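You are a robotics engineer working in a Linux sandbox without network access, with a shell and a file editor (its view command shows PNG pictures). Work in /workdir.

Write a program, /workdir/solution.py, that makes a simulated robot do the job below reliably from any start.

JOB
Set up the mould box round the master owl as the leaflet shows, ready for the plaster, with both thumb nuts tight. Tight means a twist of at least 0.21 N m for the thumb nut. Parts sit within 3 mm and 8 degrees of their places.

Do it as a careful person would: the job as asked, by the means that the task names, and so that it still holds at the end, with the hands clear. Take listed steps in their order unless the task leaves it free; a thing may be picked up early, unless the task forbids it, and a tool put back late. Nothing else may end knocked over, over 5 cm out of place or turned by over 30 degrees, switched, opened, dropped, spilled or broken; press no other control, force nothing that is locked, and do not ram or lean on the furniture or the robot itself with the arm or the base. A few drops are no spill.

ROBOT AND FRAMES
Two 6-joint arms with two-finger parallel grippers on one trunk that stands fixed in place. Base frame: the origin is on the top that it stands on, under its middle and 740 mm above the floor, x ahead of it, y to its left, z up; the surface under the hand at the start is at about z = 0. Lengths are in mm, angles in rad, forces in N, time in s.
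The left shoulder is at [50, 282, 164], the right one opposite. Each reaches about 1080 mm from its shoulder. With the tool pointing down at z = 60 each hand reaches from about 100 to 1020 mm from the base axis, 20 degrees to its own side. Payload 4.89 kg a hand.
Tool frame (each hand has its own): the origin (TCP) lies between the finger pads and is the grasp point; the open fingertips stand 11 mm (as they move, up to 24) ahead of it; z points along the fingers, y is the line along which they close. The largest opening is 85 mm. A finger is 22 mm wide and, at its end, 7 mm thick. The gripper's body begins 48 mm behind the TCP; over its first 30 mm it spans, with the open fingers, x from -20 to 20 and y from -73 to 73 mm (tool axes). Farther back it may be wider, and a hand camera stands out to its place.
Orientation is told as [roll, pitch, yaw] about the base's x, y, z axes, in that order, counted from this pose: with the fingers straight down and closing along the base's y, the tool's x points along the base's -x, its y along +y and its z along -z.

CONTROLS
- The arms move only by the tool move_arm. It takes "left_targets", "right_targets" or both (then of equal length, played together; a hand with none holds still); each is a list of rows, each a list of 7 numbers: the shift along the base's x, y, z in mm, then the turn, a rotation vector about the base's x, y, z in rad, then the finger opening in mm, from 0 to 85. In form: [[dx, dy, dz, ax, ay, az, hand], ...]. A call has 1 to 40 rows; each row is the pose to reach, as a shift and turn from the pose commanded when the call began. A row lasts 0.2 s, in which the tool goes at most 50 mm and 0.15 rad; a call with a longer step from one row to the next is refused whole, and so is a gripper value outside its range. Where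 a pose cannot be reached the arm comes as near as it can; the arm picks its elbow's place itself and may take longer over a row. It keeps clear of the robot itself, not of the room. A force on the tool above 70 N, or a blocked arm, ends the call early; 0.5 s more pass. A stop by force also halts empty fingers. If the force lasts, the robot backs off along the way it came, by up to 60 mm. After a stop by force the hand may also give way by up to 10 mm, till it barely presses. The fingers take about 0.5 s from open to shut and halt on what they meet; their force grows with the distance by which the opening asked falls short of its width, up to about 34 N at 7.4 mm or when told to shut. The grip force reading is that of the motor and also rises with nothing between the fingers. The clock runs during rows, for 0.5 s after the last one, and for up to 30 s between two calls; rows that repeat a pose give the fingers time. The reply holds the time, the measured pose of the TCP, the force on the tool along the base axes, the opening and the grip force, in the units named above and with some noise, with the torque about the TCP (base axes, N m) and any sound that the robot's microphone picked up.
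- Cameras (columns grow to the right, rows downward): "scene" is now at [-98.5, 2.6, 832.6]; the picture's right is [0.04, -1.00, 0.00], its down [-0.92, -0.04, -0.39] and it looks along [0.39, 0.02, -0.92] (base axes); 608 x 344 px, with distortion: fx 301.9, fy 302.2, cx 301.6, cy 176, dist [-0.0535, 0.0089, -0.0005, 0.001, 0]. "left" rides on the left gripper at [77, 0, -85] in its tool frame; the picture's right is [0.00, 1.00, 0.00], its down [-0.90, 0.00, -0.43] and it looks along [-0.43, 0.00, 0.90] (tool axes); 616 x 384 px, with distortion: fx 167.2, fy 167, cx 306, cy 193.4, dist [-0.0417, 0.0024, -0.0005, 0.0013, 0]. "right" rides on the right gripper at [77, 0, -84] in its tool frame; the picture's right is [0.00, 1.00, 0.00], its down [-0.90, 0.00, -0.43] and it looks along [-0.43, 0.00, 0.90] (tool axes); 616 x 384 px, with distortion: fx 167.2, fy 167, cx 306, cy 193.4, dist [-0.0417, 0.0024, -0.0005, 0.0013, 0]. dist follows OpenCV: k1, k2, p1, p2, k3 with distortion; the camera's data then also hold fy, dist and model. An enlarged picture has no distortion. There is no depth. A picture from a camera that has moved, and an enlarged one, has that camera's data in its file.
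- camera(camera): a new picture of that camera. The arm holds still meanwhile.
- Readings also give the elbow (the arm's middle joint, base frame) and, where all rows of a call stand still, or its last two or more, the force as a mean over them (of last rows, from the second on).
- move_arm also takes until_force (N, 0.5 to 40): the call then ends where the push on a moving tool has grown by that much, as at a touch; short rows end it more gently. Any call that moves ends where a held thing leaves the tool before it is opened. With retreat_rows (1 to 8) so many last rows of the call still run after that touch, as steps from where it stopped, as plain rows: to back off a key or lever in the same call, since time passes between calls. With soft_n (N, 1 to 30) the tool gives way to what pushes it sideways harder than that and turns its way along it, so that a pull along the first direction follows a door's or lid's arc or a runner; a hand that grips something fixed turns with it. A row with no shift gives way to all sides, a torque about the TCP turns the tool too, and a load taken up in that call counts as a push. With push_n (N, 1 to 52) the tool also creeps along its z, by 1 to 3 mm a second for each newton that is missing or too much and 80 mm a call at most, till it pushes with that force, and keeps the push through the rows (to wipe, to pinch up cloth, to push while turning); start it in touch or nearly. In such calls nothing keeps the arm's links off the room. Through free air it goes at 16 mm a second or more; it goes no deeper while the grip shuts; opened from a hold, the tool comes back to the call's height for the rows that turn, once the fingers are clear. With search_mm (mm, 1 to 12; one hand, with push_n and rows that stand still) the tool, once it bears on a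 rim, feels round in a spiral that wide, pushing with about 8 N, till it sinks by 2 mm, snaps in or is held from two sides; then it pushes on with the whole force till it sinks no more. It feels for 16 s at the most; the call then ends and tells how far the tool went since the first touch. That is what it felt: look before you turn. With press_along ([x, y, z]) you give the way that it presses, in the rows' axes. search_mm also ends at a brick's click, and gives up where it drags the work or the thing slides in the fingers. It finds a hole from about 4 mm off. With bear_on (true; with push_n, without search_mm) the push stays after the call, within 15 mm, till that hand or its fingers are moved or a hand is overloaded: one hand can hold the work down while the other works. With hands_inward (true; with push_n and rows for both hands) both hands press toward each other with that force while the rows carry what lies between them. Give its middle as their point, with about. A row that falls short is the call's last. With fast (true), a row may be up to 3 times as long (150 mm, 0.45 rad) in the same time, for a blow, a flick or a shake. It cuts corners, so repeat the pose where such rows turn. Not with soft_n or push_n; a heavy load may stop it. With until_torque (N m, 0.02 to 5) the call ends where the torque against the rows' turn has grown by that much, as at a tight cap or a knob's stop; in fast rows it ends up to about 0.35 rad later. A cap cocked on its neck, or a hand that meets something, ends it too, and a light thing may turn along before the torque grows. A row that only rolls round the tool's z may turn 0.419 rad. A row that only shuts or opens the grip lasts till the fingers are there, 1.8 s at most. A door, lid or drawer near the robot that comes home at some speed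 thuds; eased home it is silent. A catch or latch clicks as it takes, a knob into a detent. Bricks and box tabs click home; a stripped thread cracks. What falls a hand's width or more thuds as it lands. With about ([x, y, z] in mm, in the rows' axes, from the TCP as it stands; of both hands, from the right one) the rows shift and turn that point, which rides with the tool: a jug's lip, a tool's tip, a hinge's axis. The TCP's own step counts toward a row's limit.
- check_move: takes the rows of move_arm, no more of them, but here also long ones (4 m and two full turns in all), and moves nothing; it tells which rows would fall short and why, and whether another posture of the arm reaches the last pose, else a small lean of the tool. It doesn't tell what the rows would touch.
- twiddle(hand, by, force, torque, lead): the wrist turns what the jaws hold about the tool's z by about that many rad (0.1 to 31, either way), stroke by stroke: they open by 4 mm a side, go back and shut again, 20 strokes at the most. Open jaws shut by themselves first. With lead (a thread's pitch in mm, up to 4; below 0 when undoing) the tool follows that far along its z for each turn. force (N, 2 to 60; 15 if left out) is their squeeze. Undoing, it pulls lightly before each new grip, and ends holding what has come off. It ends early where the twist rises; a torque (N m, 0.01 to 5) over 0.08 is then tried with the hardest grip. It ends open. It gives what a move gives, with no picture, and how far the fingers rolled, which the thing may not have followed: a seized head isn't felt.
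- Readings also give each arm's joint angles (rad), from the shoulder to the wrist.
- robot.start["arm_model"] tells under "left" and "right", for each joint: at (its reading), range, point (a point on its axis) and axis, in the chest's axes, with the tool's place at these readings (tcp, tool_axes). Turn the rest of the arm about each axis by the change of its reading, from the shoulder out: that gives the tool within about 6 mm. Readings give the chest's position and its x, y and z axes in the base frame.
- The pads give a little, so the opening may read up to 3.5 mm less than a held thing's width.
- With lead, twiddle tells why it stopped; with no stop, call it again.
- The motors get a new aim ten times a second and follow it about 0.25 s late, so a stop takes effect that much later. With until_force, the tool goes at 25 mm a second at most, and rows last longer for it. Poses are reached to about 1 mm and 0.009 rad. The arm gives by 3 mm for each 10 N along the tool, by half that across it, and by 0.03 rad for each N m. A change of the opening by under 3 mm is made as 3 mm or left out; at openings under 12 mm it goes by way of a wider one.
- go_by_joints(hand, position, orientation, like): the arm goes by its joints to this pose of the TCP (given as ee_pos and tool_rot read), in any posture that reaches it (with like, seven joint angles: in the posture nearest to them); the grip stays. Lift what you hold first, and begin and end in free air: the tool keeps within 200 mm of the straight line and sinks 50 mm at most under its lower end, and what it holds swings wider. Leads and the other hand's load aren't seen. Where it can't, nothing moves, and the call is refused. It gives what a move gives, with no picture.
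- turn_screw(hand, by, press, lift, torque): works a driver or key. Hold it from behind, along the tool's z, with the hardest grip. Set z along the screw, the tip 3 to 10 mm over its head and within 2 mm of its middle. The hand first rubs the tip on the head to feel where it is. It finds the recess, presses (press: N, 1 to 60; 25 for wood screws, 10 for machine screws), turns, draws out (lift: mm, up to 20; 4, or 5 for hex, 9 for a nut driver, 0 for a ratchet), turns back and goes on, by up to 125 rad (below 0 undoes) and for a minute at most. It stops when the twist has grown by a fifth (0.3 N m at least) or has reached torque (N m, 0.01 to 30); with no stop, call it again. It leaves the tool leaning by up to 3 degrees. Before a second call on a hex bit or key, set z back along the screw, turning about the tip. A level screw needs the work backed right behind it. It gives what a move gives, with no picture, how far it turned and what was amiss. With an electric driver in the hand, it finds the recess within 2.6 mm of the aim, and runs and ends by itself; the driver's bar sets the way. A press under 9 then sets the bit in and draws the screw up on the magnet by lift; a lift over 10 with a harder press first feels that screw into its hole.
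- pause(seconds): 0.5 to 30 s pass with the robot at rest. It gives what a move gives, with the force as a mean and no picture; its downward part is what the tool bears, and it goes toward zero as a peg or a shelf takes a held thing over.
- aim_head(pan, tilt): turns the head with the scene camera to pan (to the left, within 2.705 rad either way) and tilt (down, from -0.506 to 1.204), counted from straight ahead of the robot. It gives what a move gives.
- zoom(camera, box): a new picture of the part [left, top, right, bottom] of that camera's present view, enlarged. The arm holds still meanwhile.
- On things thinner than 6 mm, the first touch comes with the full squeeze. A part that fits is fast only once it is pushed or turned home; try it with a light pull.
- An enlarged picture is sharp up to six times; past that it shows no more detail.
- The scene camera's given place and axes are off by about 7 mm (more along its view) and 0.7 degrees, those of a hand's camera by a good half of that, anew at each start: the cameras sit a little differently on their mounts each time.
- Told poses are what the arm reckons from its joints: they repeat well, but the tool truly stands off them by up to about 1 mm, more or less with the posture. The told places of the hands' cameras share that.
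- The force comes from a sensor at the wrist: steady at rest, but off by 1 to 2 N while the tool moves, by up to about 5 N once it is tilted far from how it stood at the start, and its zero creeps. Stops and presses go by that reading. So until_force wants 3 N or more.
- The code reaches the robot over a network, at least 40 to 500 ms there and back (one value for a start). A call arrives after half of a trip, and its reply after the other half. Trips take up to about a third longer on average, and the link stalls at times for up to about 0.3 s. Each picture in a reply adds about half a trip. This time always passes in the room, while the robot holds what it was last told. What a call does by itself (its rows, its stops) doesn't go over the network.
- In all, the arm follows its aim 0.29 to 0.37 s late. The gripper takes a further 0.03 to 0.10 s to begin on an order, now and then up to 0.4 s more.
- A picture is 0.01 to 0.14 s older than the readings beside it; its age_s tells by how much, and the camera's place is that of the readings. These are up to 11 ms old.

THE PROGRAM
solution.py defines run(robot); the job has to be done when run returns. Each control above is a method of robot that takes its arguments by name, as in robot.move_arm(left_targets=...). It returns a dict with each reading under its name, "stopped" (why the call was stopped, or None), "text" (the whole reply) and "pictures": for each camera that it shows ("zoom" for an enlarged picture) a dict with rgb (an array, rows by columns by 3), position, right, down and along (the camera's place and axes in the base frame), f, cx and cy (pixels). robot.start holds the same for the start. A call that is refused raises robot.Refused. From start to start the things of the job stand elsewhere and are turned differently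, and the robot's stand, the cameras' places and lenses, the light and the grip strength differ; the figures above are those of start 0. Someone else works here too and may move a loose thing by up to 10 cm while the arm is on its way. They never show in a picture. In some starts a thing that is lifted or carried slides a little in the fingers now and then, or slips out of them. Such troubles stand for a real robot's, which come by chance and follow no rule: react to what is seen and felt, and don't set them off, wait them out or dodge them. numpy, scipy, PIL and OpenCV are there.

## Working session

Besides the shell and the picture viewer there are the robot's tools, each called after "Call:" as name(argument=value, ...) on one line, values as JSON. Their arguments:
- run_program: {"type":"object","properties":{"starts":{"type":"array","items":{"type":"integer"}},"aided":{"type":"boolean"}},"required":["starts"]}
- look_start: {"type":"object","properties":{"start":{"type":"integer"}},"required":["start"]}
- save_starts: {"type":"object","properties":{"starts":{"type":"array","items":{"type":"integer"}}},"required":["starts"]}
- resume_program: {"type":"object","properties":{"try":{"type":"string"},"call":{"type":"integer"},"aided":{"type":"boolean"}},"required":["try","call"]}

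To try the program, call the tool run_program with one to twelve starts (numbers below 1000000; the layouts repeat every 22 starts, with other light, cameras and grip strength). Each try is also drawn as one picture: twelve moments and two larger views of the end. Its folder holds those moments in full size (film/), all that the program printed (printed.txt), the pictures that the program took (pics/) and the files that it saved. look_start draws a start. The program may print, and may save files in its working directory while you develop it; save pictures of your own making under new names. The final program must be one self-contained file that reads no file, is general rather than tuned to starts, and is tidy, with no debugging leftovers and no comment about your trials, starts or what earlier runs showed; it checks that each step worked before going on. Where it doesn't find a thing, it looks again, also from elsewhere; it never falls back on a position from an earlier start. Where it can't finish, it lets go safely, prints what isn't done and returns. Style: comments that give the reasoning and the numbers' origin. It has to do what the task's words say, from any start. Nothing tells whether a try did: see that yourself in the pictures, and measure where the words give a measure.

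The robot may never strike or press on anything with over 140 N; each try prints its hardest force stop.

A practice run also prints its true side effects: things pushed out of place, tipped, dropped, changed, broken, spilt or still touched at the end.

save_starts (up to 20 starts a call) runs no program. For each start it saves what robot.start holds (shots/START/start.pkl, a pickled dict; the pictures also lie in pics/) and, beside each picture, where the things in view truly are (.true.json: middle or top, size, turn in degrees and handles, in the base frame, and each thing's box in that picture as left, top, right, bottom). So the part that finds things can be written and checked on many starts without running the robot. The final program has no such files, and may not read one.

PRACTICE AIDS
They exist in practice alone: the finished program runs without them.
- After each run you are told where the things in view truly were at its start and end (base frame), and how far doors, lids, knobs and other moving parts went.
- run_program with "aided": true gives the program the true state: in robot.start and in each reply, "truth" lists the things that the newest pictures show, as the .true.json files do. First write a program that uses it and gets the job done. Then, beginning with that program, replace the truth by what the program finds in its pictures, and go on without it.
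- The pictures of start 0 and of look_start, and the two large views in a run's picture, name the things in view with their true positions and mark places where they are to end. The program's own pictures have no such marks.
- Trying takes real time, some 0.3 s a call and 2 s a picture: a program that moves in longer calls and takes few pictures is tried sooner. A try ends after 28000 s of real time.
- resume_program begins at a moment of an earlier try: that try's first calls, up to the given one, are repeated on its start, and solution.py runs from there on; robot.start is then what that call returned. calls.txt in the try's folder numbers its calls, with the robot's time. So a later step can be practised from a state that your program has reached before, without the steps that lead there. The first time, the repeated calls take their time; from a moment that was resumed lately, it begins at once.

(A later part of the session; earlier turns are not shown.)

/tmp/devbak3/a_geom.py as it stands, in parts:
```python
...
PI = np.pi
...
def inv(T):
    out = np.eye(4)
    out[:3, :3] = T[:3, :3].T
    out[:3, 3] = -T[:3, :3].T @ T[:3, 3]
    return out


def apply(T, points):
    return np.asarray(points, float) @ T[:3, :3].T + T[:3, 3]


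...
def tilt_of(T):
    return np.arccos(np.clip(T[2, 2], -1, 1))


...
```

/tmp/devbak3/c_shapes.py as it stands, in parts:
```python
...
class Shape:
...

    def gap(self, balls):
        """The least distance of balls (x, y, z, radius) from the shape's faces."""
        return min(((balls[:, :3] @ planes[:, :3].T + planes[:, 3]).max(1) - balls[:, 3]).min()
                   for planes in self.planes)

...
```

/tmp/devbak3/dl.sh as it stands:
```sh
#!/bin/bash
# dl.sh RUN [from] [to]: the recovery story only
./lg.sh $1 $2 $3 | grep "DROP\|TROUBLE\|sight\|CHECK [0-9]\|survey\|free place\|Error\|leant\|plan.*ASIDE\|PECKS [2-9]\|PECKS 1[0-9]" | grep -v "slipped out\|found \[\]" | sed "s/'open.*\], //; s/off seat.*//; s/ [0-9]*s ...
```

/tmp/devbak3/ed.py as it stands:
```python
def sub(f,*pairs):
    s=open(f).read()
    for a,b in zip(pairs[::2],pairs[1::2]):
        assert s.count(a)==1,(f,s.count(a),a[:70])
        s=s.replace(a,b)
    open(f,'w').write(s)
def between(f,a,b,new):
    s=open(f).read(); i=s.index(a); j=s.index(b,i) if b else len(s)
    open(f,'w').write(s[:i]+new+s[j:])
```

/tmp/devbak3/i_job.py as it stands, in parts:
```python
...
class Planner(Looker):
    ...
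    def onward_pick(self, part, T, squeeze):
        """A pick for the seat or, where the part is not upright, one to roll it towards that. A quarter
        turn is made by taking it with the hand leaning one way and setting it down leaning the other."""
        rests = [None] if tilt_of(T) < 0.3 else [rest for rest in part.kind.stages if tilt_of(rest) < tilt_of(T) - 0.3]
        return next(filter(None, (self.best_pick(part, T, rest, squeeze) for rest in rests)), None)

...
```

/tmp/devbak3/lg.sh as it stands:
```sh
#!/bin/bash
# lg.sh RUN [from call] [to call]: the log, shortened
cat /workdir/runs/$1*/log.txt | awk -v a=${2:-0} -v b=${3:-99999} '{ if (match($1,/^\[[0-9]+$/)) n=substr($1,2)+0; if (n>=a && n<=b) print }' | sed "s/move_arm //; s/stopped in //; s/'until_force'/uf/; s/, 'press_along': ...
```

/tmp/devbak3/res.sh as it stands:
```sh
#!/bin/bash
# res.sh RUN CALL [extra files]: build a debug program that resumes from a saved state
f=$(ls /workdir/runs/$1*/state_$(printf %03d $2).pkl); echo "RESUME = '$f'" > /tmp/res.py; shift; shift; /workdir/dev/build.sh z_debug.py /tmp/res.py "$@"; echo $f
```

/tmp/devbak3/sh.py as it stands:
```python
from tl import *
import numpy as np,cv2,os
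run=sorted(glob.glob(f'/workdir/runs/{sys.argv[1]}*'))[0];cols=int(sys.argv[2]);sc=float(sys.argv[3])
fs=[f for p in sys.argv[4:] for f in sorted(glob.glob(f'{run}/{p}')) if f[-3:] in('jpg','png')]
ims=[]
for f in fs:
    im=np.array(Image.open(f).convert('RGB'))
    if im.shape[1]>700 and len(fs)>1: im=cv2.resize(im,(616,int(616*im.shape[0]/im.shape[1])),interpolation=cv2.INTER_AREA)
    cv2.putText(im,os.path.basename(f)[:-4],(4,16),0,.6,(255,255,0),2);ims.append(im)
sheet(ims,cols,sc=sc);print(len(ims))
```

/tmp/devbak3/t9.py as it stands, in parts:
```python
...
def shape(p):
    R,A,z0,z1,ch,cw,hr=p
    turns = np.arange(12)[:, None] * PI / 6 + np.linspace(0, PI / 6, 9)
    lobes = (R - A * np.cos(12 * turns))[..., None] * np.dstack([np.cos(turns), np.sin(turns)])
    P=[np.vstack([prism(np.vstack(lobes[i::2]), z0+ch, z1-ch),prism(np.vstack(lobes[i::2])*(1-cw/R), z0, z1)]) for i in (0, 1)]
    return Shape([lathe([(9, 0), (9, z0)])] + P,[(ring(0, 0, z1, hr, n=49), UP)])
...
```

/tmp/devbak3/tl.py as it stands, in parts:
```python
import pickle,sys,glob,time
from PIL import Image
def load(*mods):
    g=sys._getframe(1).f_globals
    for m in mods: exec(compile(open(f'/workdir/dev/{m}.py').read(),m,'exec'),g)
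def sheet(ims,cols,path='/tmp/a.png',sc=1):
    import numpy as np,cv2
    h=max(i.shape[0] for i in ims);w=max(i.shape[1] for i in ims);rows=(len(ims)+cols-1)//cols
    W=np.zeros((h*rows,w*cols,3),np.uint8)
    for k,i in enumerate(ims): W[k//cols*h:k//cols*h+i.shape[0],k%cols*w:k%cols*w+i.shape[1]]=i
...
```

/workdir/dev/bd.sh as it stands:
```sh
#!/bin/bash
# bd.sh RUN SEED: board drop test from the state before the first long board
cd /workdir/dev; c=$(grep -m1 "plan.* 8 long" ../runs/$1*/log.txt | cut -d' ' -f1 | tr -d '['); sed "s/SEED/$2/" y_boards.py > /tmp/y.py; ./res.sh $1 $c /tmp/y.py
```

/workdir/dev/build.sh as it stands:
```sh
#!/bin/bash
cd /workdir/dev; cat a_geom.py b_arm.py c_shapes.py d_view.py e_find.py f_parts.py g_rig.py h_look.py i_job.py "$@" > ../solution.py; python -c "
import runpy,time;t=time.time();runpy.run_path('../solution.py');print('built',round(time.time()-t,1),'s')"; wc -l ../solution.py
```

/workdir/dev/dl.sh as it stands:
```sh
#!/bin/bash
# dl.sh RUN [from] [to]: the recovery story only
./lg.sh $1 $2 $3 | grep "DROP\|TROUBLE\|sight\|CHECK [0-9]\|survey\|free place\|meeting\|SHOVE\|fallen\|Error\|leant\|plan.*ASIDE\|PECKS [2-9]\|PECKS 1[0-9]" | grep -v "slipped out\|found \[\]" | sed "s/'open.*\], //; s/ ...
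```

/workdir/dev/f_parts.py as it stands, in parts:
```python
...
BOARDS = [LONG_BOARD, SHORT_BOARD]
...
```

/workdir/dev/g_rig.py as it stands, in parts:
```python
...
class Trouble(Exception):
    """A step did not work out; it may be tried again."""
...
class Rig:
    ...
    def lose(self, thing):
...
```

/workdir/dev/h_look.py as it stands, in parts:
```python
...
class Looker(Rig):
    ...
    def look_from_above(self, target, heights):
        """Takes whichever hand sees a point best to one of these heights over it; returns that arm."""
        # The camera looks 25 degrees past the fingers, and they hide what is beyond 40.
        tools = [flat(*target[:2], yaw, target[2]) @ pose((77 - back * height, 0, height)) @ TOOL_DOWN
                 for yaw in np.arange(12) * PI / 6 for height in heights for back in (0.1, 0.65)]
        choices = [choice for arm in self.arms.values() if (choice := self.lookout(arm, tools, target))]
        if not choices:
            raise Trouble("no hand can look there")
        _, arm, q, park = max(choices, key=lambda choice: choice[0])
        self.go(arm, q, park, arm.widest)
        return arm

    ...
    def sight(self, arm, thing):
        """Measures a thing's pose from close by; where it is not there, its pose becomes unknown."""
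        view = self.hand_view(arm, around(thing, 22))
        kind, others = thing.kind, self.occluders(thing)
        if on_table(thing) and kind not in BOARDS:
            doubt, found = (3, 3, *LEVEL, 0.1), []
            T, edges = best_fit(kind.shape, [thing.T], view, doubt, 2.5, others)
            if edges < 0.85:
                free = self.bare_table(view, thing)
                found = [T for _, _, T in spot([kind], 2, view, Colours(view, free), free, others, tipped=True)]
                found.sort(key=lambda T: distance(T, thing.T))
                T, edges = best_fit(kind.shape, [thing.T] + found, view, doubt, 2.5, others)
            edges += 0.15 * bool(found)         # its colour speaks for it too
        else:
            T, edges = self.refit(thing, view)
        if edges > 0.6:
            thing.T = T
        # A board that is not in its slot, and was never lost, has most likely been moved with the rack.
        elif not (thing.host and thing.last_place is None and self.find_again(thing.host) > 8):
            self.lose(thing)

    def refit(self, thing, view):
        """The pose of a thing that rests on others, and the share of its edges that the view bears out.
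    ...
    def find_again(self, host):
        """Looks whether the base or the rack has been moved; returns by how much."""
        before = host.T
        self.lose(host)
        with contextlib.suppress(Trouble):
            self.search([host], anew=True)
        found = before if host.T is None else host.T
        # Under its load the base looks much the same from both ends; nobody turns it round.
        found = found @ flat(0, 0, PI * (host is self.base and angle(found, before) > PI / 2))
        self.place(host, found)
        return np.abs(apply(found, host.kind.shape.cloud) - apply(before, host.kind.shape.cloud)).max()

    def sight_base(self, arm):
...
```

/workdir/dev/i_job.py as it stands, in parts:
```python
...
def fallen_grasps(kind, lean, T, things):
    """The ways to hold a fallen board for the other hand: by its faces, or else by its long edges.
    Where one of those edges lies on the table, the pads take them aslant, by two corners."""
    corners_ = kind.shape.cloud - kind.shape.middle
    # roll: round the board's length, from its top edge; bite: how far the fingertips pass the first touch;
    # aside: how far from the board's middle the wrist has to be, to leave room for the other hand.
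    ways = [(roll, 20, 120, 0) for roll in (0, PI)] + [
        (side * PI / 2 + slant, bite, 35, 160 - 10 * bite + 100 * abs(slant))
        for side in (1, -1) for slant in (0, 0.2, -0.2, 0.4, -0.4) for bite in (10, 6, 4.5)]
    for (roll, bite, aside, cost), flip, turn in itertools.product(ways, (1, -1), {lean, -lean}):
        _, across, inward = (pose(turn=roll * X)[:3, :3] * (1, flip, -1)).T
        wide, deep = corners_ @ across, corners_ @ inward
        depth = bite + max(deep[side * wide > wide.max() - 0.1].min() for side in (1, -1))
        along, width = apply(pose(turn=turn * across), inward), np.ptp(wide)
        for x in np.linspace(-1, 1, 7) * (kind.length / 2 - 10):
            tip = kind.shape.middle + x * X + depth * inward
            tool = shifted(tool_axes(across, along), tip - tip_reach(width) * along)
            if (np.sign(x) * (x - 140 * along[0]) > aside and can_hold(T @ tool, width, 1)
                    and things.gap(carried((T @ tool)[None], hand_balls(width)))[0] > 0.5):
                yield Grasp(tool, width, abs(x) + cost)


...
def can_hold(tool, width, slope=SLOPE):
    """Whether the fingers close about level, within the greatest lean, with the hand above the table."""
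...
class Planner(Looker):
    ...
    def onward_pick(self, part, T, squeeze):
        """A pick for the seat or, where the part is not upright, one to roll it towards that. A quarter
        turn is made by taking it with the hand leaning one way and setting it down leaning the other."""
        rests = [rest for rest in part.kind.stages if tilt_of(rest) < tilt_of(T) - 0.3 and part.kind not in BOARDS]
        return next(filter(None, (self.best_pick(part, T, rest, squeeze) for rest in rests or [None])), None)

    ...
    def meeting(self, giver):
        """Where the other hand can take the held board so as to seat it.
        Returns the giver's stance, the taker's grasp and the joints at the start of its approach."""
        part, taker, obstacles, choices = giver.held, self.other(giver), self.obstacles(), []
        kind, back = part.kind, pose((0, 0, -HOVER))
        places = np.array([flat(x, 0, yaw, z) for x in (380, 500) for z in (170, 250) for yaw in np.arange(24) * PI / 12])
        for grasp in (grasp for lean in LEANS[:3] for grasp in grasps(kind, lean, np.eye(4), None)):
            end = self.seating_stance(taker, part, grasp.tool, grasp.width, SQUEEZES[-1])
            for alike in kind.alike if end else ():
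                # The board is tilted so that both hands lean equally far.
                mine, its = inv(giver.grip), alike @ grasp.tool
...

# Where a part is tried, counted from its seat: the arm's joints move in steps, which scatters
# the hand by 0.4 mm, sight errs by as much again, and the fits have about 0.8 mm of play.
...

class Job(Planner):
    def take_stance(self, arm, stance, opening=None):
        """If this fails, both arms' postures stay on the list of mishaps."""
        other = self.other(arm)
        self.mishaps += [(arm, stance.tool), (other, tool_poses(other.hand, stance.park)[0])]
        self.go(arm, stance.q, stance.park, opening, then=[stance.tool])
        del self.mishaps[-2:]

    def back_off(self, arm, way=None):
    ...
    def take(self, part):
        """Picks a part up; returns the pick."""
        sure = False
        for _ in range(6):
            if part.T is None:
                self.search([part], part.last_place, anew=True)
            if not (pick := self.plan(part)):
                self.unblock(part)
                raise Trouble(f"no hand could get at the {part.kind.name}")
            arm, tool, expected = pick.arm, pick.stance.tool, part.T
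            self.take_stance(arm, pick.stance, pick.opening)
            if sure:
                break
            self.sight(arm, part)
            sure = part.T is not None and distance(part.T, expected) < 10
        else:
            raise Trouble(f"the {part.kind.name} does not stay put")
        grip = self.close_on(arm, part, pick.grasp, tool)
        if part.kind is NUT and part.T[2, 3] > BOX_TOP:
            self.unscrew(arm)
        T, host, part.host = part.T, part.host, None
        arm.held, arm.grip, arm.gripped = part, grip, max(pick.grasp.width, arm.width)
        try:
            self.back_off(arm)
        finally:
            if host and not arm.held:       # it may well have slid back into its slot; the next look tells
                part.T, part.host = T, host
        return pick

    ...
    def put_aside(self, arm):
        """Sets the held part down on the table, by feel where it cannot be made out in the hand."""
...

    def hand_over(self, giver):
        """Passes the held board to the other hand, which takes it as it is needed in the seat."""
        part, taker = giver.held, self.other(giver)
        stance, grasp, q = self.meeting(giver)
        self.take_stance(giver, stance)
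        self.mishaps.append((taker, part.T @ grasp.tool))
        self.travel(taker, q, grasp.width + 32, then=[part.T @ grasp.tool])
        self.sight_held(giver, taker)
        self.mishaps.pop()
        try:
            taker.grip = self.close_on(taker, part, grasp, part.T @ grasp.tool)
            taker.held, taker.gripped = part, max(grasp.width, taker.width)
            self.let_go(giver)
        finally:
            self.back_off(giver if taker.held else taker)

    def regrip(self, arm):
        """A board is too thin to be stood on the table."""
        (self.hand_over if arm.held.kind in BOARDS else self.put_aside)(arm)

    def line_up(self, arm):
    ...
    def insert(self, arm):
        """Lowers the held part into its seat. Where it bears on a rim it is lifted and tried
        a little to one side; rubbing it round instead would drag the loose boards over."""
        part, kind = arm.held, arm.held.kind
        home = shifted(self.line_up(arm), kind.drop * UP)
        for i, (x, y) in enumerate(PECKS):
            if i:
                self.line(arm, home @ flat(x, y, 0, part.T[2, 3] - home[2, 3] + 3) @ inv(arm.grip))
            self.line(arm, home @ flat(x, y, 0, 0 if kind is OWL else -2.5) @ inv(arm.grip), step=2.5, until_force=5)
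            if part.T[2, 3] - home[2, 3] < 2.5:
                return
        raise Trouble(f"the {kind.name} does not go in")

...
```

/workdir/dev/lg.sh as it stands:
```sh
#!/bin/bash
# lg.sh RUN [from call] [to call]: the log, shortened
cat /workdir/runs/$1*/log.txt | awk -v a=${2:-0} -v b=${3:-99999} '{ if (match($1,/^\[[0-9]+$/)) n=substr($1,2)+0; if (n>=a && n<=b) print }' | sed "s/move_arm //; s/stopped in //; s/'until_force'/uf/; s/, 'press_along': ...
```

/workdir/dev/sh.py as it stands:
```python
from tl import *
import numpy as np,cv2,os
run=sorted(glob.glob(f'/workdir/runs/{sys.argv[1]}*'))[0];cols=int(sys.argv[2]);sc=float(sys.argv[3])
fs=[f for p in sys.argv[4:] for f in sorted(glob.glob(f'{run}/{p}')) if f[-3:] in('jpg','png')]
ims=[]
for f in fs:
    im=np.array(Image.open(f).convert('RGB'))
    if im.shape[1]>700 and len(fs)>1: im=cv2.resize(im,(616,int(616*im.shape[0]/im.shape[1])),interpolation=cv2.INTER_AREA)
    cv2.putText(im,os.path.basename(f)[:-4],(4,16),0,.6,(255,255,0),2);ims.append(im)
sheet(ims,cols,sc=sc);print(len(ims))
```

View /tmp/a.png

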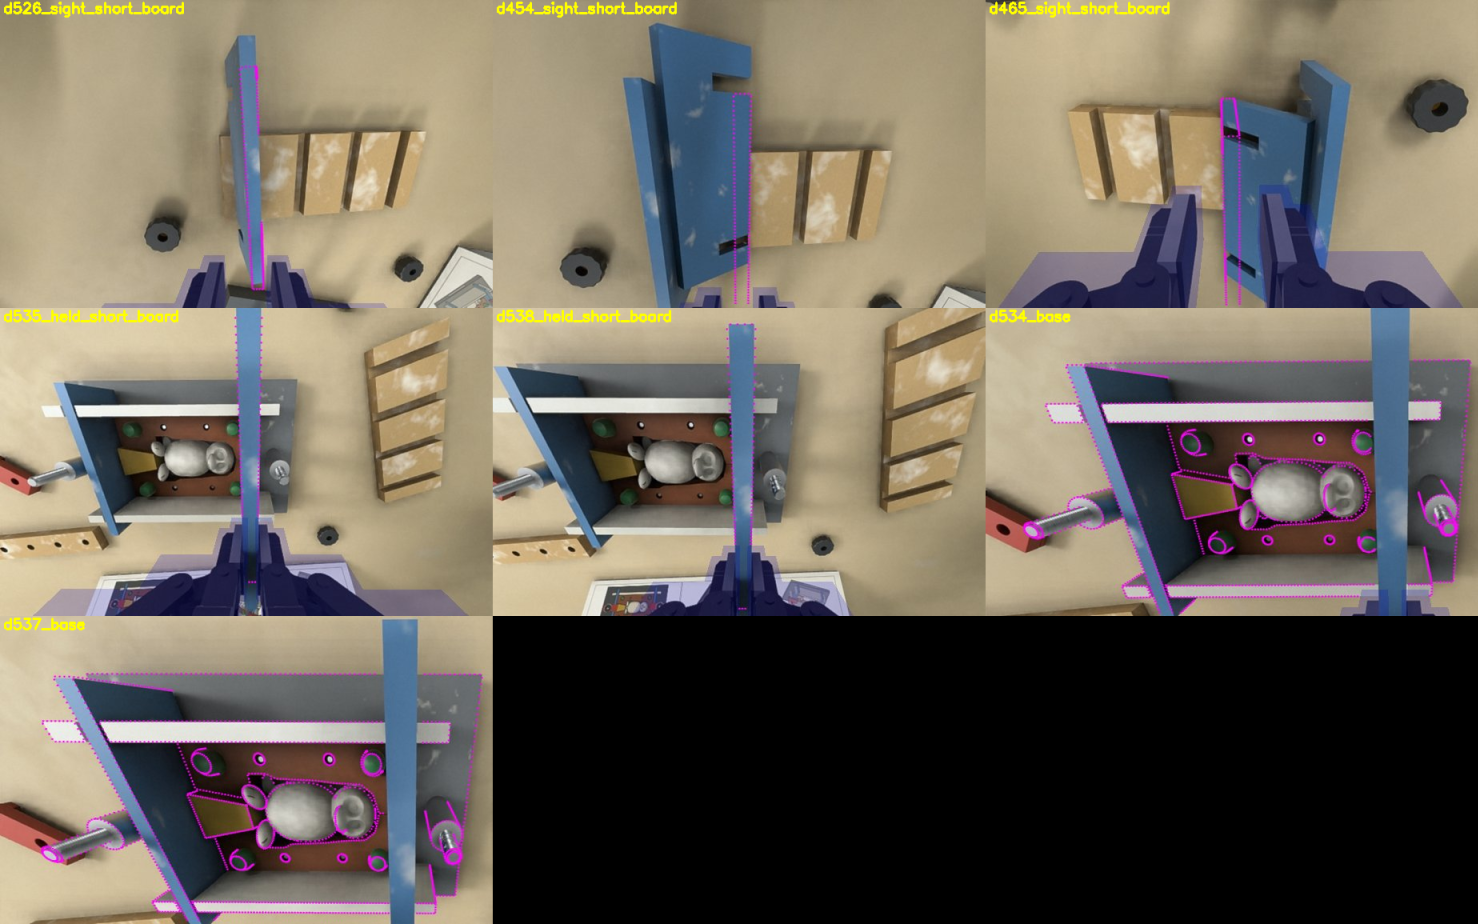

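```bash
cd /workdir/dev; grep -h "sight \(long\|short\)" ../runs/02[016]*/log.txt | awk '{print $4, $NF}' | sort | uniq -c | awk '{printf "%s %s x%s; ", $2,$3,$1}'; echo; W=150 ./lg.sh 026_start27 251 315 | grep -v "TOUCH" ; W=150 ./lg.sh 026_start27 251 315 | grep TOUCH | awk '{printf "%s ", $6}'; echo; grep -h "held.*w 8" ../runs/02[016]*/log.txt | awk '{gsub(/[()|]/,""); if ($4^2>1 || $6^2>1 || $8^2>400) print $1,$4,$5,$6,$7,$8,$9,$11}' | head -30
```

```text
long 0.00 x18; long 0.81 x1; long 0.84 x1; long 0.86 x1; long 0.87 x2; long 0.91 x3; long 0.92 x3; long 0.93 x2; long 0.94 x2; long 0.96 x4; long 0.97 x2; long 0.98 x3; long 0.99 x4; long 1.00 x7; short 0.00 x1; short 1.00 x33; 
[251 281s] CHECK 7 stud True (0.02 0.04 0.95 | -0 0 0) e 1.00
[251 281s] plan 0.5s 8 long board [481. 326. 6.] ('left', 'lean', 0.0, 'open', 24, 'park', [-0.2, 1.6], 'seat', 'down', array([ 0., 0., -1.]))
[254 285s] sight long board (0.73 -0.24 0.02 | 1 -0 -1)[-0. -0. -1.] q 0.92
[254 285s] plan 0.5s 8 long board [481. 325. 6.] ('left', 'lean', 0.0, 'open', 24, 'park', [-0.2, 1.6], 'seat', 'down', array([-0., -0., -1.]))
[257 291s] {uf: 5} z 78.40 F [0.2, 0.8, -0.5] M [-0.11, 0.02, -0.01] w 25.2 | 
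[258 292s] grip 8.0 27.9 [0.5, 0.7, -0.2]
[264 301s] base (-0.17 -0.17 -0.24 | 1 -0 0) z -0.24 e 0.93
[265 301s] held (1.52 -0.69 -0.54 | -1 -25 0) e 0.90 w 8.0 off seat (0.16 -0.43 51.42 | 1 -26 1)
[267 303s] base (0.28 0.25 -0.06 | 0 -1 1) z -0.30 e 0.90
[268 303s] held (-0.06 0.13 -0.76 | 0 -8 0) e 1.00 w 8.0 off seat (0.52 0.20 31.73 | 2 -6 -0)
[269 304s] lined up (-0.18 0.09 27.04 | -2 5 0)
[300 343s] TROUBLE the long board does not go in
[300 343s] PECKS 16
[301 346s] {uf: 15} z 139.70 F [0.2, 0.9, -1.6] M [-0.14, 0.03, -0.02] w 8.0 | 
[304 347s] base (-0.30 -0.18 0.06 | -0 1 -0) z -0.23 e 0.92
[305 347s] held (-0.36 -0.04 1.07 | 1 45 0) e 1.00 w 8.0 off seat (-2.76 0.39 49.32 | -1 42 2)
[307 349s] base (0.10 0.17 0.27 | 0 -0 0) z 0.03 e 0.90
[308 349s] held (-0.13 0.18 -0.19 | -0 1 0) e 1.00 w 8.0 off seat (0.23 -1.14 30.53 | -8 5 1)
[309 350s] lined up (-0.50 0.36 27.12 | 2 -0 -3)
[310 353s] PECKS 1
[310 353s] let go at (0.03 0.34 -0.08 | 2 -0 -3)
[313 356s] base (0.04 -0.13 -0.08 | -0 1 -0) z -0.04 e 0.89
[314 356s] CHECK 8 long board True (0.00 0.10 0.06 | -6 2 -0) e 0.96
[314 356s] plan 0.5s 9 long board [439. 309. 6.] ('left', 'lean', 0.0, 'open', 24, 'park', [-0.2, 1.6], 'seat', 'down', array([ 0., 0., -1.]))
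91.00 90.50 88.90 91.00 89.70 90.50 90.00 90.00 90.20 90.70 90.10 90.60 90.00 90.00 90.60 89.90 86.00 
[287 -1.07 0.05 -0.00 -4 7 -2 0.99
[308 1.07 -0.26 -0.12 -3 7 -2 1.00
[254 -1.70 0.39 -0.59 -1 -58 1 0.93
[257 -0.80 0.12 -0.09 -0 51 -2 1.00
[277 -2.19 0.02 0.13 -3 -5 -0 1.00
[353 1.52 0.33 1.15 0 -57 -1 0.97
[311 0.48 0.95 1.35 -4 5 1 0.98
[333 0.59 1.29 1.06 -0 17 -1 0.98
[321 -0.48 1.18 0.39 -1 24 3 0.91
[345 -1.02 -1.06 -0.30 -2 -2 -0 0.97
[590 0.23 1.36 -1.81 2 19 -0 0.87
[593 -0.16 -0.21 -1.16 1 13 -1 0.95
[334 -1.21 0.03 0.60 -1 -7 -1 1.00
[309 0.04 -0.62 0.14 0 -23 1 1.00
[265 1.52 -0.69 -0.54 -1 -25 0 0.90
[305 -0.36 -0.04 1.07 1 45 0 1.00
[347 -0.09 -0.82 0.62 0 -26 0 1.00
[344 1.02 0.94 0.51 -2 8 0 1.00
[273 0.71 1.00 -1.13 1 -41 -3 0.91
[276 -0.25 -0.20 0.41 1 27 1 0.96
[327 -0.29 0.81 1.12 -0 4 -1 0.81
[330 4.82 -0.19 -1.25 -0 -34 -0 0.93
[349 1.65 0.52 0.40 -0 11 -2 0.90
[341 -0.76 0.53 3.28 2 16 -1 0.99
[283 1.69 0.65 0.80 -2 -23 0 0.95
[312 2.61 1.42 -1.25 1 -21 0 0.95
[315 -0.45 -0.26 0.54 -1 21 -1 0.92
[357 1.92 -0.47 0.42 -2 -1 0 0.98
[275 -1.03 -0.38 -0.21 -2 9 3 1.00
```

```bash
cd /workdir/dev; cat > /tmp/p.py <<'E'
from ed import *
sub('h_look.py',
'''            T, edges = self.refit(thing, view)
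        if edges > 0.6:
            thing.T = T
        # A board that is not in its slot, and was never lost, has most likely been moved with the rack.
        elif not (thing.host and thing.last_place is None and self.find_again(thing.host) > 8):
            self.lose(thing)
''','''            T, edges = self.refit(thing, view)
            edges -= 0.2 * (kind.shape.way(T, thing.T) > 5)     # seen edge on, boards are easily mistaken
        if edges > 0.6:
            thing.T = T
        elif not (thing.host and self.find_again(thing.host) > 8):
            self.lose(thing)
''',
'''        return np.abs(apply(found, host.kind.shape.cloud) - apply(before, host.kind.shape.cloud)).max()
''','''        return host.kind.shape.way(found, before)
''')
sub('c_shapes.py','''    def gap(self, balls):
        """The least distance of balls (x, y, z, radius) from the shape's faces."""''','''    def way(self, A, B):
        """How far the shape's farthest point goes from one pose to another."""
        return np.linalg.norm(apply(A, self.cloud) - apply(B, self.cloud), axis=1).max()

    def gap(self, balls):
        """The least distance of balls (x, y, z, radius) from the shape's faces."""''')
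sub('i_job.py',
'''        T, host, part.host = part.T, part.host, None
        arm.held, arm.grip, arm.gripped = part, grip, max(pick.grasp.width, arm.width)
        try:
            self.back_off(arm)
        finally:
            if host and not arm.held:       # it may well have slid back into its slot; the next look tells
                part.T, part.host = T, host
''','''        arm.held, arm.grip, arm.gripped, part.host = part, grip, max(pick.grasp.width, arm.width), None
        self.back_off(arm)
''',
'''The ways to hold a fallen board for the other hand: by its faces, or else by its long edges.''',
'''The ways to hold a fallen board anywhere along its length: by its faces, or else by its long edges.''',
'''    ways = [(roll, 20, 120, 0) for roll in (0, PI)] + [
        (side * PI / 2 + slant, bite, 35, 160 - 10 * bite + 100 * abs(slant))
        for side in (1, -1) for slant in (0, 0.2, -0.2, 0.4, -0.4) for bite in (10, 6, 4.5)]
''','''    ways = [(0, 20, 0, 0)] + [(side * PI / 2 + slant, bite, 35, 160 - 10 * bite + 100 * abs(slant))
                              for side in (1, -1) for slant in (0, 0.2, -0.2, 0.4, -0.4) for bite in (10, 6, 4.5)]
''',
'''(x - 140 * along[0]) > aside''','''(x - 140 * along[0]) >= aside''',
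'''        rests = [rest for rest in part.kind.stages if tilt_of(rest) < tilt_of(T) - 0.3 and part.kind not in BOARDS]
''','''        rests = [rest for rest in part.kind.stages if tilt_of(rest) < tilt_of(T) - 0.3] or [None]
        if part.kind in BOARDS:     # it is seated from any tilt, or handed over
            rests = [None, T]
''',
'for rest in rests or [None])), None)','for rest in rests)), None)',
'''        Returns the giver's stance, the taker's grasp and the joints at the start of its approach."""''',
'''        Returns the giver's stance, the taker's grasp and the joints at the start of its approach; or None."""''',
'''        if not choices:
            raise Trouble(f"the {kind.name} cannot be handed over")
        return max(choices, key=lambda choice: choice[0].merit)
''','''        return max(choices, key=lambda choice: choice[0].merit, default=None)
''',
'''    def hand_over(self, giver):''','''    def hand_over(self, giver, stance, grasp, q):''',
'''        stance, grasp, q = self.meeting(giver)
''','',
'''        """A board is too thin to be stood on the table."""
        (self.hand_over if arm.held.kind in BOARDS else self.put_aside)(arm)
''','''        """A board that is held by its edges cannot be stood on the table, so the other hand takes it."""
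        if meeting := arm.held.kind in BOARDS and not can_hold(inv(arm.grip), arm.gripped) and self.meeting(arm):
            self.hand_over(arm, *meeting)
        else:
            self.put_aside(arm)
''')
between('i_job.py','# Where a part is tried','class Job','''# Where a part is tried, counted from its seat: twice dead on, then along a spiral. The arm's joints move in
# steps, which scatters the hand by 0.4 mm, sight errs by as much again, and the fits have about 0.8 mm of play.
PECKS = np.array([(0, 0)] * 2 + [np.sqrt(k / 5) * np.array([np.cos(2.4 * k), np.sin(2.4 * k)]) for k in range(3, 17)])
BOARD_PECKS = PECKS * (2.5, 0.6)        # the hand sees its board edge on: well across, but badly along it


''')
sub('i_job.py','enumerate(PECKS):','enumerate(BOARD_PECKS if kind in BOARDS else PECKS):')
E
PYTHONPATH=.:$PYTHONPATH python /tmp/p.py; ./bd.sh 026_start28 1
```

```text
built 0.8 s
2251 ../solution.py
/workdir/runs/026_start28/state_332.pkl
```

Call:
resume_program(try="026_start28", call=332, aided=true)

```text
start 28: the program ran to its end; ended at 1173 s after 258 calls; force stops 0; side effects: none; picture: runs/030_start28/film.png
truly, at the start (base frame, mm): mould base middle [331.0, -37.0, 57.0], turned -96.0 degrees; long mould board middle [349.0, 227.0, 41.0], turned -76.0 degrees; short mould board middle [259.0, 205.0, 37.0], turned -76.0 degrees; long mould board middle [393.0, 238.0, 41.0], turned -76.0 degrees; short mould board middle [304.0, 216.0, 37.0], turned -76.0 degrees; clay bed half middle [192.0, -488.0, 8.0], turned -107.0 degrees; clay bed half middle [253.0, -297.0, 8.0], turned -93.0 degrees; master owl middle [170.0, -92.0, 19.0], turned 59.0 degrees; register stud middle [572.0, -429.0, 12.0], turned 39.0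 degrees; register stud middle [455.0, -27.0, 12.0], turned -47.0 degrees; register stud middle [84.0, -162.0, 12.0], turned 100.0 degrees; register stud middle [468.0, -88.0, 12.0], turned -59.0 degrees; clamp claw middle [334.0, -280.0, 9.0], turned 48.0 degrees; clamp claw middle [341.0, -468.0, 9.0], turned -109.0 degrees; thumb nut middle [197.0, 143.0, 9.0], turned 11.0 degrees; thumb nut middle [458.0, 147.0, 9.0], turned -72.0 degrees
truly, at the end (base frame, mm): mould base middle [331.0, -37.0, 57.0], turned -96.0 degrees; long mould board middle [247.0, 465.0, 35.0], turned -60.0 degrees; short mould board middle [259.0, 205.0, 37.0], turned -76.0 degrees; long mould board middle [381.0, -41.0, 49.0], turned -96.0 degrees; short mould board middle [302.0, 223.0, 37.0], turned -76.0 degrees; clay bed half middle [309.0, -35.0, 30.0], turned -96.0 degrees; clay bed half middle [354.0, -39.0, 30.0], turned -96.0 degrees; master owl middle [332.0, -26.0, 41.0], turned -95.0 degrees; pouring plug middle [326.0, -86.0, 35.0], turned -96.0 degrees; register stud middle [360.0, -90.0, 40.0], turned 71.0 degrees; register stud middle [294.0, -83.0, 40.0], turned -20.0 degrees; register stud middle [370.0, 14.0, 40.0], turned 54.0 degrees; register stud middle [304.0, 20.0, 40.0], turned -60.0 degrees; clamp claw middle [334.0, -280.0, 9.0], turned 48.0 degrees; clamp claw middle [341.0, -468.0, 9.0], turned -109.0 degrees; thumb nut middle [197.0, 143.0, 9.0], turned 11.0 degrees
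Stopped: the long board could not be seated.
Not in place: long board, short board, short board, claw, claw, thumb nut, thumb nut.
[590] END 1173 s xxxxxxxxx.......
```

```bash
cd /workdir/dev; ./dl.sh 030; ./bd.sh 026_start31 2
```

```text
[341] DROP 8 long board
[346] fallen (([446.95, 257.04, 13.71]), array([-0.01, 0.97, 0.23])) q 0.85
[346] survey found [(long board, 416, 243)] 
[346] plan 8 long board [416 243 22] (right, lean, 0.34, ASIDE
[349] sight long board [0 0.97 0.26] q 0.99
[349] plan 8 long board [416 243 22] (right, lean, 0.26, ASIDE
[356] meeting (np.float64(20.6), ([365.95, 56.14, 208.34]), array([ 0., 0., -1]))
[363] fallen (([406.58, 100.45, 16.44]), array([ 0 , 0.92, -0.4 ])) q 0.87
[363] survey found [(long board, 410, 132)] 
[363] plan 8 long board [410 132 2] (right, lean, 0.21, ASIDE
[366] sight long board [ 0.01 0.92 -0.39] q 0.97
[366] plan 8 long board [411 132 1] (right, lean, 0.01, ASIDE
[371] meeting (np.float64(22.0), ([412.95, -84.74, 204.74]), array([-0.26, 0 , -0.97]))
[395] CHECK 8 long board True e 0.97
[398] sight long board [0 -0.01 -1 ] q 0.97
[404] DROP 9 long board
[409] fallen (([336.25, 242.13, 53.61]), array([-0.01, 0 , 1 ])) q 0.98
[409] survey found [(long board, 336, 242)] 
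[409] SHOVE (left, ([368.96, 130.84, 71.82]), array([-15.51, 52.77, 0 ]))
[415] TROUBLE no hand could get at the long board
[419] fallen (([323.5 , 285.41, 47.37]), array([0.13, 0.01, 0.99])) q 0.98
[419] survey found [(long board, 322, 290)] 
[419] SHOVE (left, ([357.4 , 175.35, 79.6 ]), array([-16.19, 52.56, 0 ]))
[425] TROUBLE no hand could get at the long board
[428] fallen (([311.28, 328.18, 46.05]), array([0.09, 0 , 1 ])) q 0.61
[428] survey found [(long board, 310, 331)] 
[428] SHOVE (left, ([345.46, 217.73, 74.2 ]), array([-16.26, 52.54, 0 ]))
[434] TROUBLE no hand could get at the long board
[437] fallen (([298.03, 371.11, 35.11]), array([-0.01, 0 , 1 ])) q 0.62
[437] survey found [(long board, 298, 371)] 
[437] SHOVE (left, ([332.28, 260.29, 53.37]), array([-16.24, 52.55, 0 ]))
[443] TROUBLE no hand could get at the long board
[447] fallen (([284.04, 415.62, 27.65]), array([-0.04, 0.01, 1 ])) q 0.74
[447] survey found [(long board, 285, 414)] 
[447] SHOVE (left, ([318.58, 304.95, 43.65]), array([-16.39, 52.5 , 0 ]))
[451] TROUBLE no hand could get at the long board
[455] fallen (([283.4 , 416.56, 33.43]), array([-0.01, 0.01, 1 ])) q 0.83
[455] survey found [(long board, 284, 416)] 
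[455] SHOVE (left, ([317.67, 305.75, 52.15]), array([-16.25, 52.55, 0 ]))
[461] TROUBLE no hand could get at the long board
[465] fallen (([275.18, 446.31, 36.14]), array([-0.04, 0 , 1 ])) q 0.65
[465] survey found [(long board, 276, 445)] 
[465] SHOVE (left, ([309.22, 335.49, 51.98]), array([-16.15, 52.58, 0 ]))
[471] TROUBLE no hand could get at the long board
[475] fallen (([262.87, 462.33, 42.9 ]), array([-0.02, 0.01, 1 ])) q 0.71
[475] survey found [(long board, 263, 462)] 
[475] SHOVE (left, ([305.06, 354.3 , 60.28]), array([-20 , 51.23, 0 ]))
[481] TROUBLE no hand could get at the long board
[485] fallen (([226.64, 507.96, 96.63]), array([0.07, 0.14, 0.99])) q 0.55
[485] survey found [(long board, 230, 512)] 
[485] SHOVE None
[485] TROUBLE no hand could get at the long board
[485] TROUBLE no hand can look there
[496] fallen (([227 , -40.51, 101.58]), array([-0.12, 0.26, 0.96])) q 0.65
[496] survey found [(long board, 219, -35)] 
[496] plan 9 long board [219 -35 135] (right, lean, 0.9, ASIDE
[499] sight long board LOST q 0.20
[502] fallen (([265.74, -49.42, 45.88]), array([0 , 0.36, 0.93])) q 0.66
[502] survey found [(long board, 278, -51)] 
[502] SHOVE (right, ([277.22, 66.02, 65.18]), array([ -5.44, -54.73, 0 ]))
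[508] TROUBLE no hand could get at the long board
[514] fallen (([214.94, -20.62, 127.24]), array([-0.2 , 0.35, 0.91])) q 0.64
[514] survey found [(long board, 204, -12)] 
[514] plan 9 long board [204 -12 159] (right, lean, 1.02, ASIDE
[517] sight long board LOST q 0.19
[520] fallen False q 0.00
[531] fallen (([228 , -40.92, 99.27]), array([-0.12, 0.26, 0.96])) q 0.65
[531] survey found [(long board, 220, -35)] 
[531] plan 9 long board [220 -35 133] (right, lean, 0.9, ASIDE
[534] sight long board LOST q 0.20
[537] fallen (([266.95, -50.73, 48.94]), array([0.05, 0.36, 0.93])) q 0.61
[537] survey found [(long board, 280, -50)] 
[537] SHOVE (right, ([276.3 , 64.77, 63.78]), array([ -4.44, -54.82, 0 ]))
[543] TROUBLE no hand could get at the long board
[549] fallen (([213.99, -19.96, 130.06]), array([-0.2 , 0.35, 0.91])) q 0.63
[549] survey found [(long board, 203, -11)] 
[549] plan 9 long board [203 -11 162] (right, lean, 1.02, ASIDE
[552] sight long board LOST q 0.19
[555] fallen False q 0.00
[566] fallen (([269.89, -5.31, 6.02]), array([0.12, 0.66, 0.74])) q 0.74
[566] survey found [(long board, 247, -7)] 
[566] SHOVE None
[566] TROUBLE no hand could get at the long board
[569] fallen (([255.6 , -26.17, 62.31]), array([-0.09, 0.13, 0.99])) q 0.54
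[569] survey found [(long board, 260, -30)] 
[569] plan 9 long board [260 -30 97] (left, lean, 1.03, ASIDE
[572] sight long board LOST q 0.35
[579] fallen (([264.32, -54.89, 46.78]), array([-0.16, 0.31, 0.94])) q 0.70
[579] survey found [(long board, 275, -62)] 
[579] SHOVE (right, ([ 246.89, -168.37, 51.44]), array([ 8.35, 54.36, 0 ]))
[585] TROUBLE no hand could get at the long board
[585] TROUBLE the long board could not be seated
built 0.5 s
2251 ../solution.py
/workdir/runs/026_start31/state_259.pkl
```

Call:
resume_program(try="026_start31", call=259, aided=true)

```text
start 31: the program ran to its end; ended at 1022 s after 256 calls; force stops 0; side effects: none; picture: runs/031_start31/film.png
truly, at the start (base frame, mm): mould base middle [321.0, -32.0, 57.0], turned -91.0 degrees; long mould board middle [432.0, 251.0, 41.0], turned -95.0 degrees; short mould board middle [341.0, 258.0, 37.0], turned -95.0 degrees; long mould board middle [478.0, 247.0, 41.0], turned -95.0 degrees; short mould board middle [387.0, 255.0, 37.0], turned -95.0 degrees; clay bed half middle [93.0, -211.0, 8.0], turned -11.0 degrees; clay bed half middle [326.0, -303.0, 8.0], turned 17.0 degrees; master owl middle [496.0, -468.0, 19.0], turned 89.0 degrees; pouring plug middle [16.0, -286.0, 13.0], turned -84.0 degrees; register stud middle [484.0, -29.0, 12.0], turned 25.0 degrees; register stud middle [379.0, -374.0, 12.0], turned 116.0 degrees; register stud middle [369.0, -529.0, 12.0], turned -129.0 degrees; register stud middle [293.0, -391.0, 12.0], turned -165.0 degrees; clamp claw middle [186.0, -54.0, 9.0], turned 59.0 degrees; thumb nut middle [146.0, 92.0, 9.0], turned -75.0 degrees; thumb nut middle [110.0, 216.0, 9.0], turned -12.0 degrees
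truly, at the end (base frame, mm): mould base middle [321.0, -32.0, 57.0], turned -91.0 degrees; long mould board middle [452.0, 455.0, 35.0], turned -92.0 degrees; short mould board middle [341.0, 258.0, 37.0], turned -94.0 degrees; long mould board middle [371.0, -33.0, 49.0], turned -91.0 degrees; short mould board middle [387.0, 255.0, 37.0], turned -94.0 degrees; clay bed half middle [298.0, -32.0, 30.0], turned -90.0 degrees; clay bed half middle [344.0, -33.0, 30.0], turned -91.0 degrees; master owl middle [320.0, -19.0, 41.0], turned -90.0 degrees; pouring plug middle [321.0, -83.0, 35.0], turned -91.0 degrees; register stud middle [355.0, 21.0, 40.0], turned 12.0 degrees; register stud middle [353.0, -83.0, 40.0], turned -29.0 degrees; register stud middle [289.0, -82.0, 40.0], turned -96.0 degrees; register stud middle [288.0, 22.0, 40.0], turned -132.0 degrees; clamp claw middle [186.0, -54.0, 9.0], turned 59.0 degrees; clamp claw middle [223.0, -442.0, 9.0], turned -161.0 degrees; thumb nut middle [146.0, 92.0, 9.0], turned -75.0 degrees
Stopped: the long board could not be seated.
Not in place: long board, short board, short board, claw, claw, thumb nut, thumb nut.
[515] END 1022 s xxxxxxxxx.......
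```

```bash
cd /workdir/dev; ./dl.sh 031
```

```text
[270] DROP 8 long board
[275] fallen (([526.73, 245.39, 14.03]), array([-0.01, 0.96, 0.26])) q 0.84
[275] survey found [(long board, 493, 247)] 
[275] plan 8 long board [493 247 23] (left, lean, 0.27, ASIDE
[278] sight long board [0 0.96 0.28] q 0.98
[278] plan 8 long board [493 248 24] (left, lean, 0.29, ASIDE
[283] meeting (np.float64(21.8), ([566.09, 12.02, 298.64]), array([-0.5 , 0 , -0.87]))
[307] CHECK 8 long board True e 0.91
[318] DROP 9 long board
[323] fallen (([421.57, 233.98, 37.45]), array([0.01, 0.28, 0.96])) q 0.67
[323] survey found [(long board, 432, 233)] 
[323] SHOVE (left, ([412.3 , 118.35, 57.88]), array([ 4.39, 54.82, 0 ]))
[329] TROUBLE no hand could get at the long board
[333] fallen (([436.95, 278.45, 40.88]), array([0.01, 0.01, 1 ])) q 0.98
[333] survey found [(long board, 437, 279)] 
[333] SHOVE (left, ([425.45, 163.02, 61.56]), array([ 5.45, 54.73, 0 ]))
[339] TROUBLE no hand could get at the long board
[343] fallen (([440.41, 323.07, 38.88]), array([0.04, 0.01, 1 ])) q 0.97
[343] survey found [(long board, 441, 325)] 
[343] SHOVE (left, ([431.66, 207.49, 62.72]), array([ 4.15, 54.84, 0 ]))
[349] TROUBLE no hand could get at the long board
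[353] fallen (([443.45, 367.65, 39.62]), array([0.04, 0 , 1 ])) q 0.82
[353] survey found [(long board, 444, 369)] 
[353] SHOVE (left, ([434.74, 252.06, 63.02]), array([ 4.13, 54.84, 0 ]))
[359] TROUBLE no hand could get at the long board
[363] fallen (([446.78, 411.5 , 35.93]), array([-0., 0., 1])) q 0.82
[363] survey found [(long board, 447, 411)] 
[363] SHOVE (left, ([438.11, 295.83, 55.48]), array([ 4.11, 54.85, 0 ]))
[369] TROUBLE no hand could get at the long board
[373] fallen (([449.91, 454.33, 36.65]), array([-0.04, -0.01, 1 ])) q 0.80
[373] survey found [(long board, 449, 453)] 
[373] SHOVE (right, ([441.88, 338.68, 52.56]), array([ 3.81, 54.87, 0 ]))
[383] TROUBLE no hand could get at the long board
[391] fallen (([449.87, 454.62, 34.19]), array([-0.01, 0 , 1 ])) q 0.82
[391] survey found [(long board, 450, 454)] 
[391] SHOVE (right, ([442.06, 338.9 , 52.44]), array([ 3.71, 54.88, 0 ]))
[401] TROUBLE no hand could get at the long board
[409] fallen (([450.2 , 455.3 , 32.46]), array([-0.02, 0 , 1 ])) q 0.82
[409] survey found [(long board, 450, 455)] 
[409] SHOVE (right, ([442.76, 339.56, 50.29]), array([ 3.52, 54.89, 0 ]))
[419] TROUBLE no hand could get at the long board
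[427] fallen (([450.38, 455.3 , 35.38]), array([-0.03, 0.01, 1 ])) q 0.81
[427] survey found [(long board, 451, 454)] 
[427] SHOVE (right, ([443.46, 339.56, 52 ]), array([ 3.28, 54.9 , 0 ]))
[437] TROUBLE no hand could get at the long board
[445] fallen (([451.6 , 450.35, 51.1 ]), array([0.16, 0.01, 0.99])) q 0.82
[445] survey found [(long board, 452, 456)] 
[445] SHOVE (right, ([446.15, 335.77, 86.35]), array([ 2.61, 54.94, 0 ]))
[455] TROUBLE no hand could get at the long board
[462] fallen (([452.01, 454.52, 33.58]), array([-0.01, 0 , 1 ])) q 0.83
[462] survey found [(long board, 452, 454)] 
[462] SHOVE (right, ([446.75, 338.65, 52.03]), array([ 2.49, 54.94, 0 ]))
[472] TROUBLE no hand could get at the long board
[480] fallen (([452.51, 452.96, 36.76]), array([-0.01, 0 , 1 ])) q 0.78
[480] survey found [(long board, 453, 453)] 
[480] SHOVE (right, ([447.75, 337.06, 55.63]), array([ 2.26, 54.95, 0 ]))
[490] TROUBLE no hand could get at the long board
[498] fallen (([453.47, 452.76, 24.45]), array([-0.08, -0.01, 1 ])) q 0.84
[498] survey found [(long board, 453, 450)] 
[498] SHOVE (right, ([449.62, 337.11, 36.76]), array([ 1.83, 54.97, 0 ]))
[508] TROUBLE no hand could get at the long board
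[508] TROUBLE the long board could not be seated
```

```bash
cd /workdir/dev; W=170 ./lg.sh 030 349 362; sed -n '350,362p' ../runs/030*/calls.txt | cut -c1-200; python sh.py 030 3 0.8 'd346*' 'd349*' 'd363*' 'd409*' 'd502*' 'd514*'
```

```text
[349 486s] sight long board (-0.03 -0.35 0.26 | -22 -3 6)[-0. 0.97 0.26] q 0.99
[349 486s] plan 2.7s 8 long board [416. 243. 22.] ('right', 'lean', 0.26, 'open', 85, 'park', [0.0, 0.5], 'ASIDE', 'down', array([-0. , 0.97, 0.26]))
[354 498s] {uf: 5} z 27.50 F [-1.0, -0.9, 0.0] M [0.12, -0.13, -0.02] w 85.3 | 
[355 500s] grip 69.9 34.1 [-0.5, -1.5, 1.1]
[356 502s] meeting 3.5s (np.float64(20.6), array([365.95, 56.14, 208.34]), array([ 0., 0., -1.]))
[358 508s] {} z 154.40 F [-0.7, -0.1, -0.7] M [0.05, 0.0, -0.03] w 0.0 | row 13: the held thing left the tool
[358 508s] TROUBLE the long board slipped out of the hand
[358 508s] look_at [387.16 69.78 0. ]
350 489.1 s check_move
351 492.3 s move_arm
352 492.4 s check_move
353 493.9 s move_arm
354 497.7 s move_arm
355 499.8 s move_arm
356 501.6 s move_arm
357 505.3 s check_move
358 508.5 s move_arm
359 508.7 s check_move
360 511.9 s move_arm
361 512.1 s check_move
362 514.5 s move_arm
6
```

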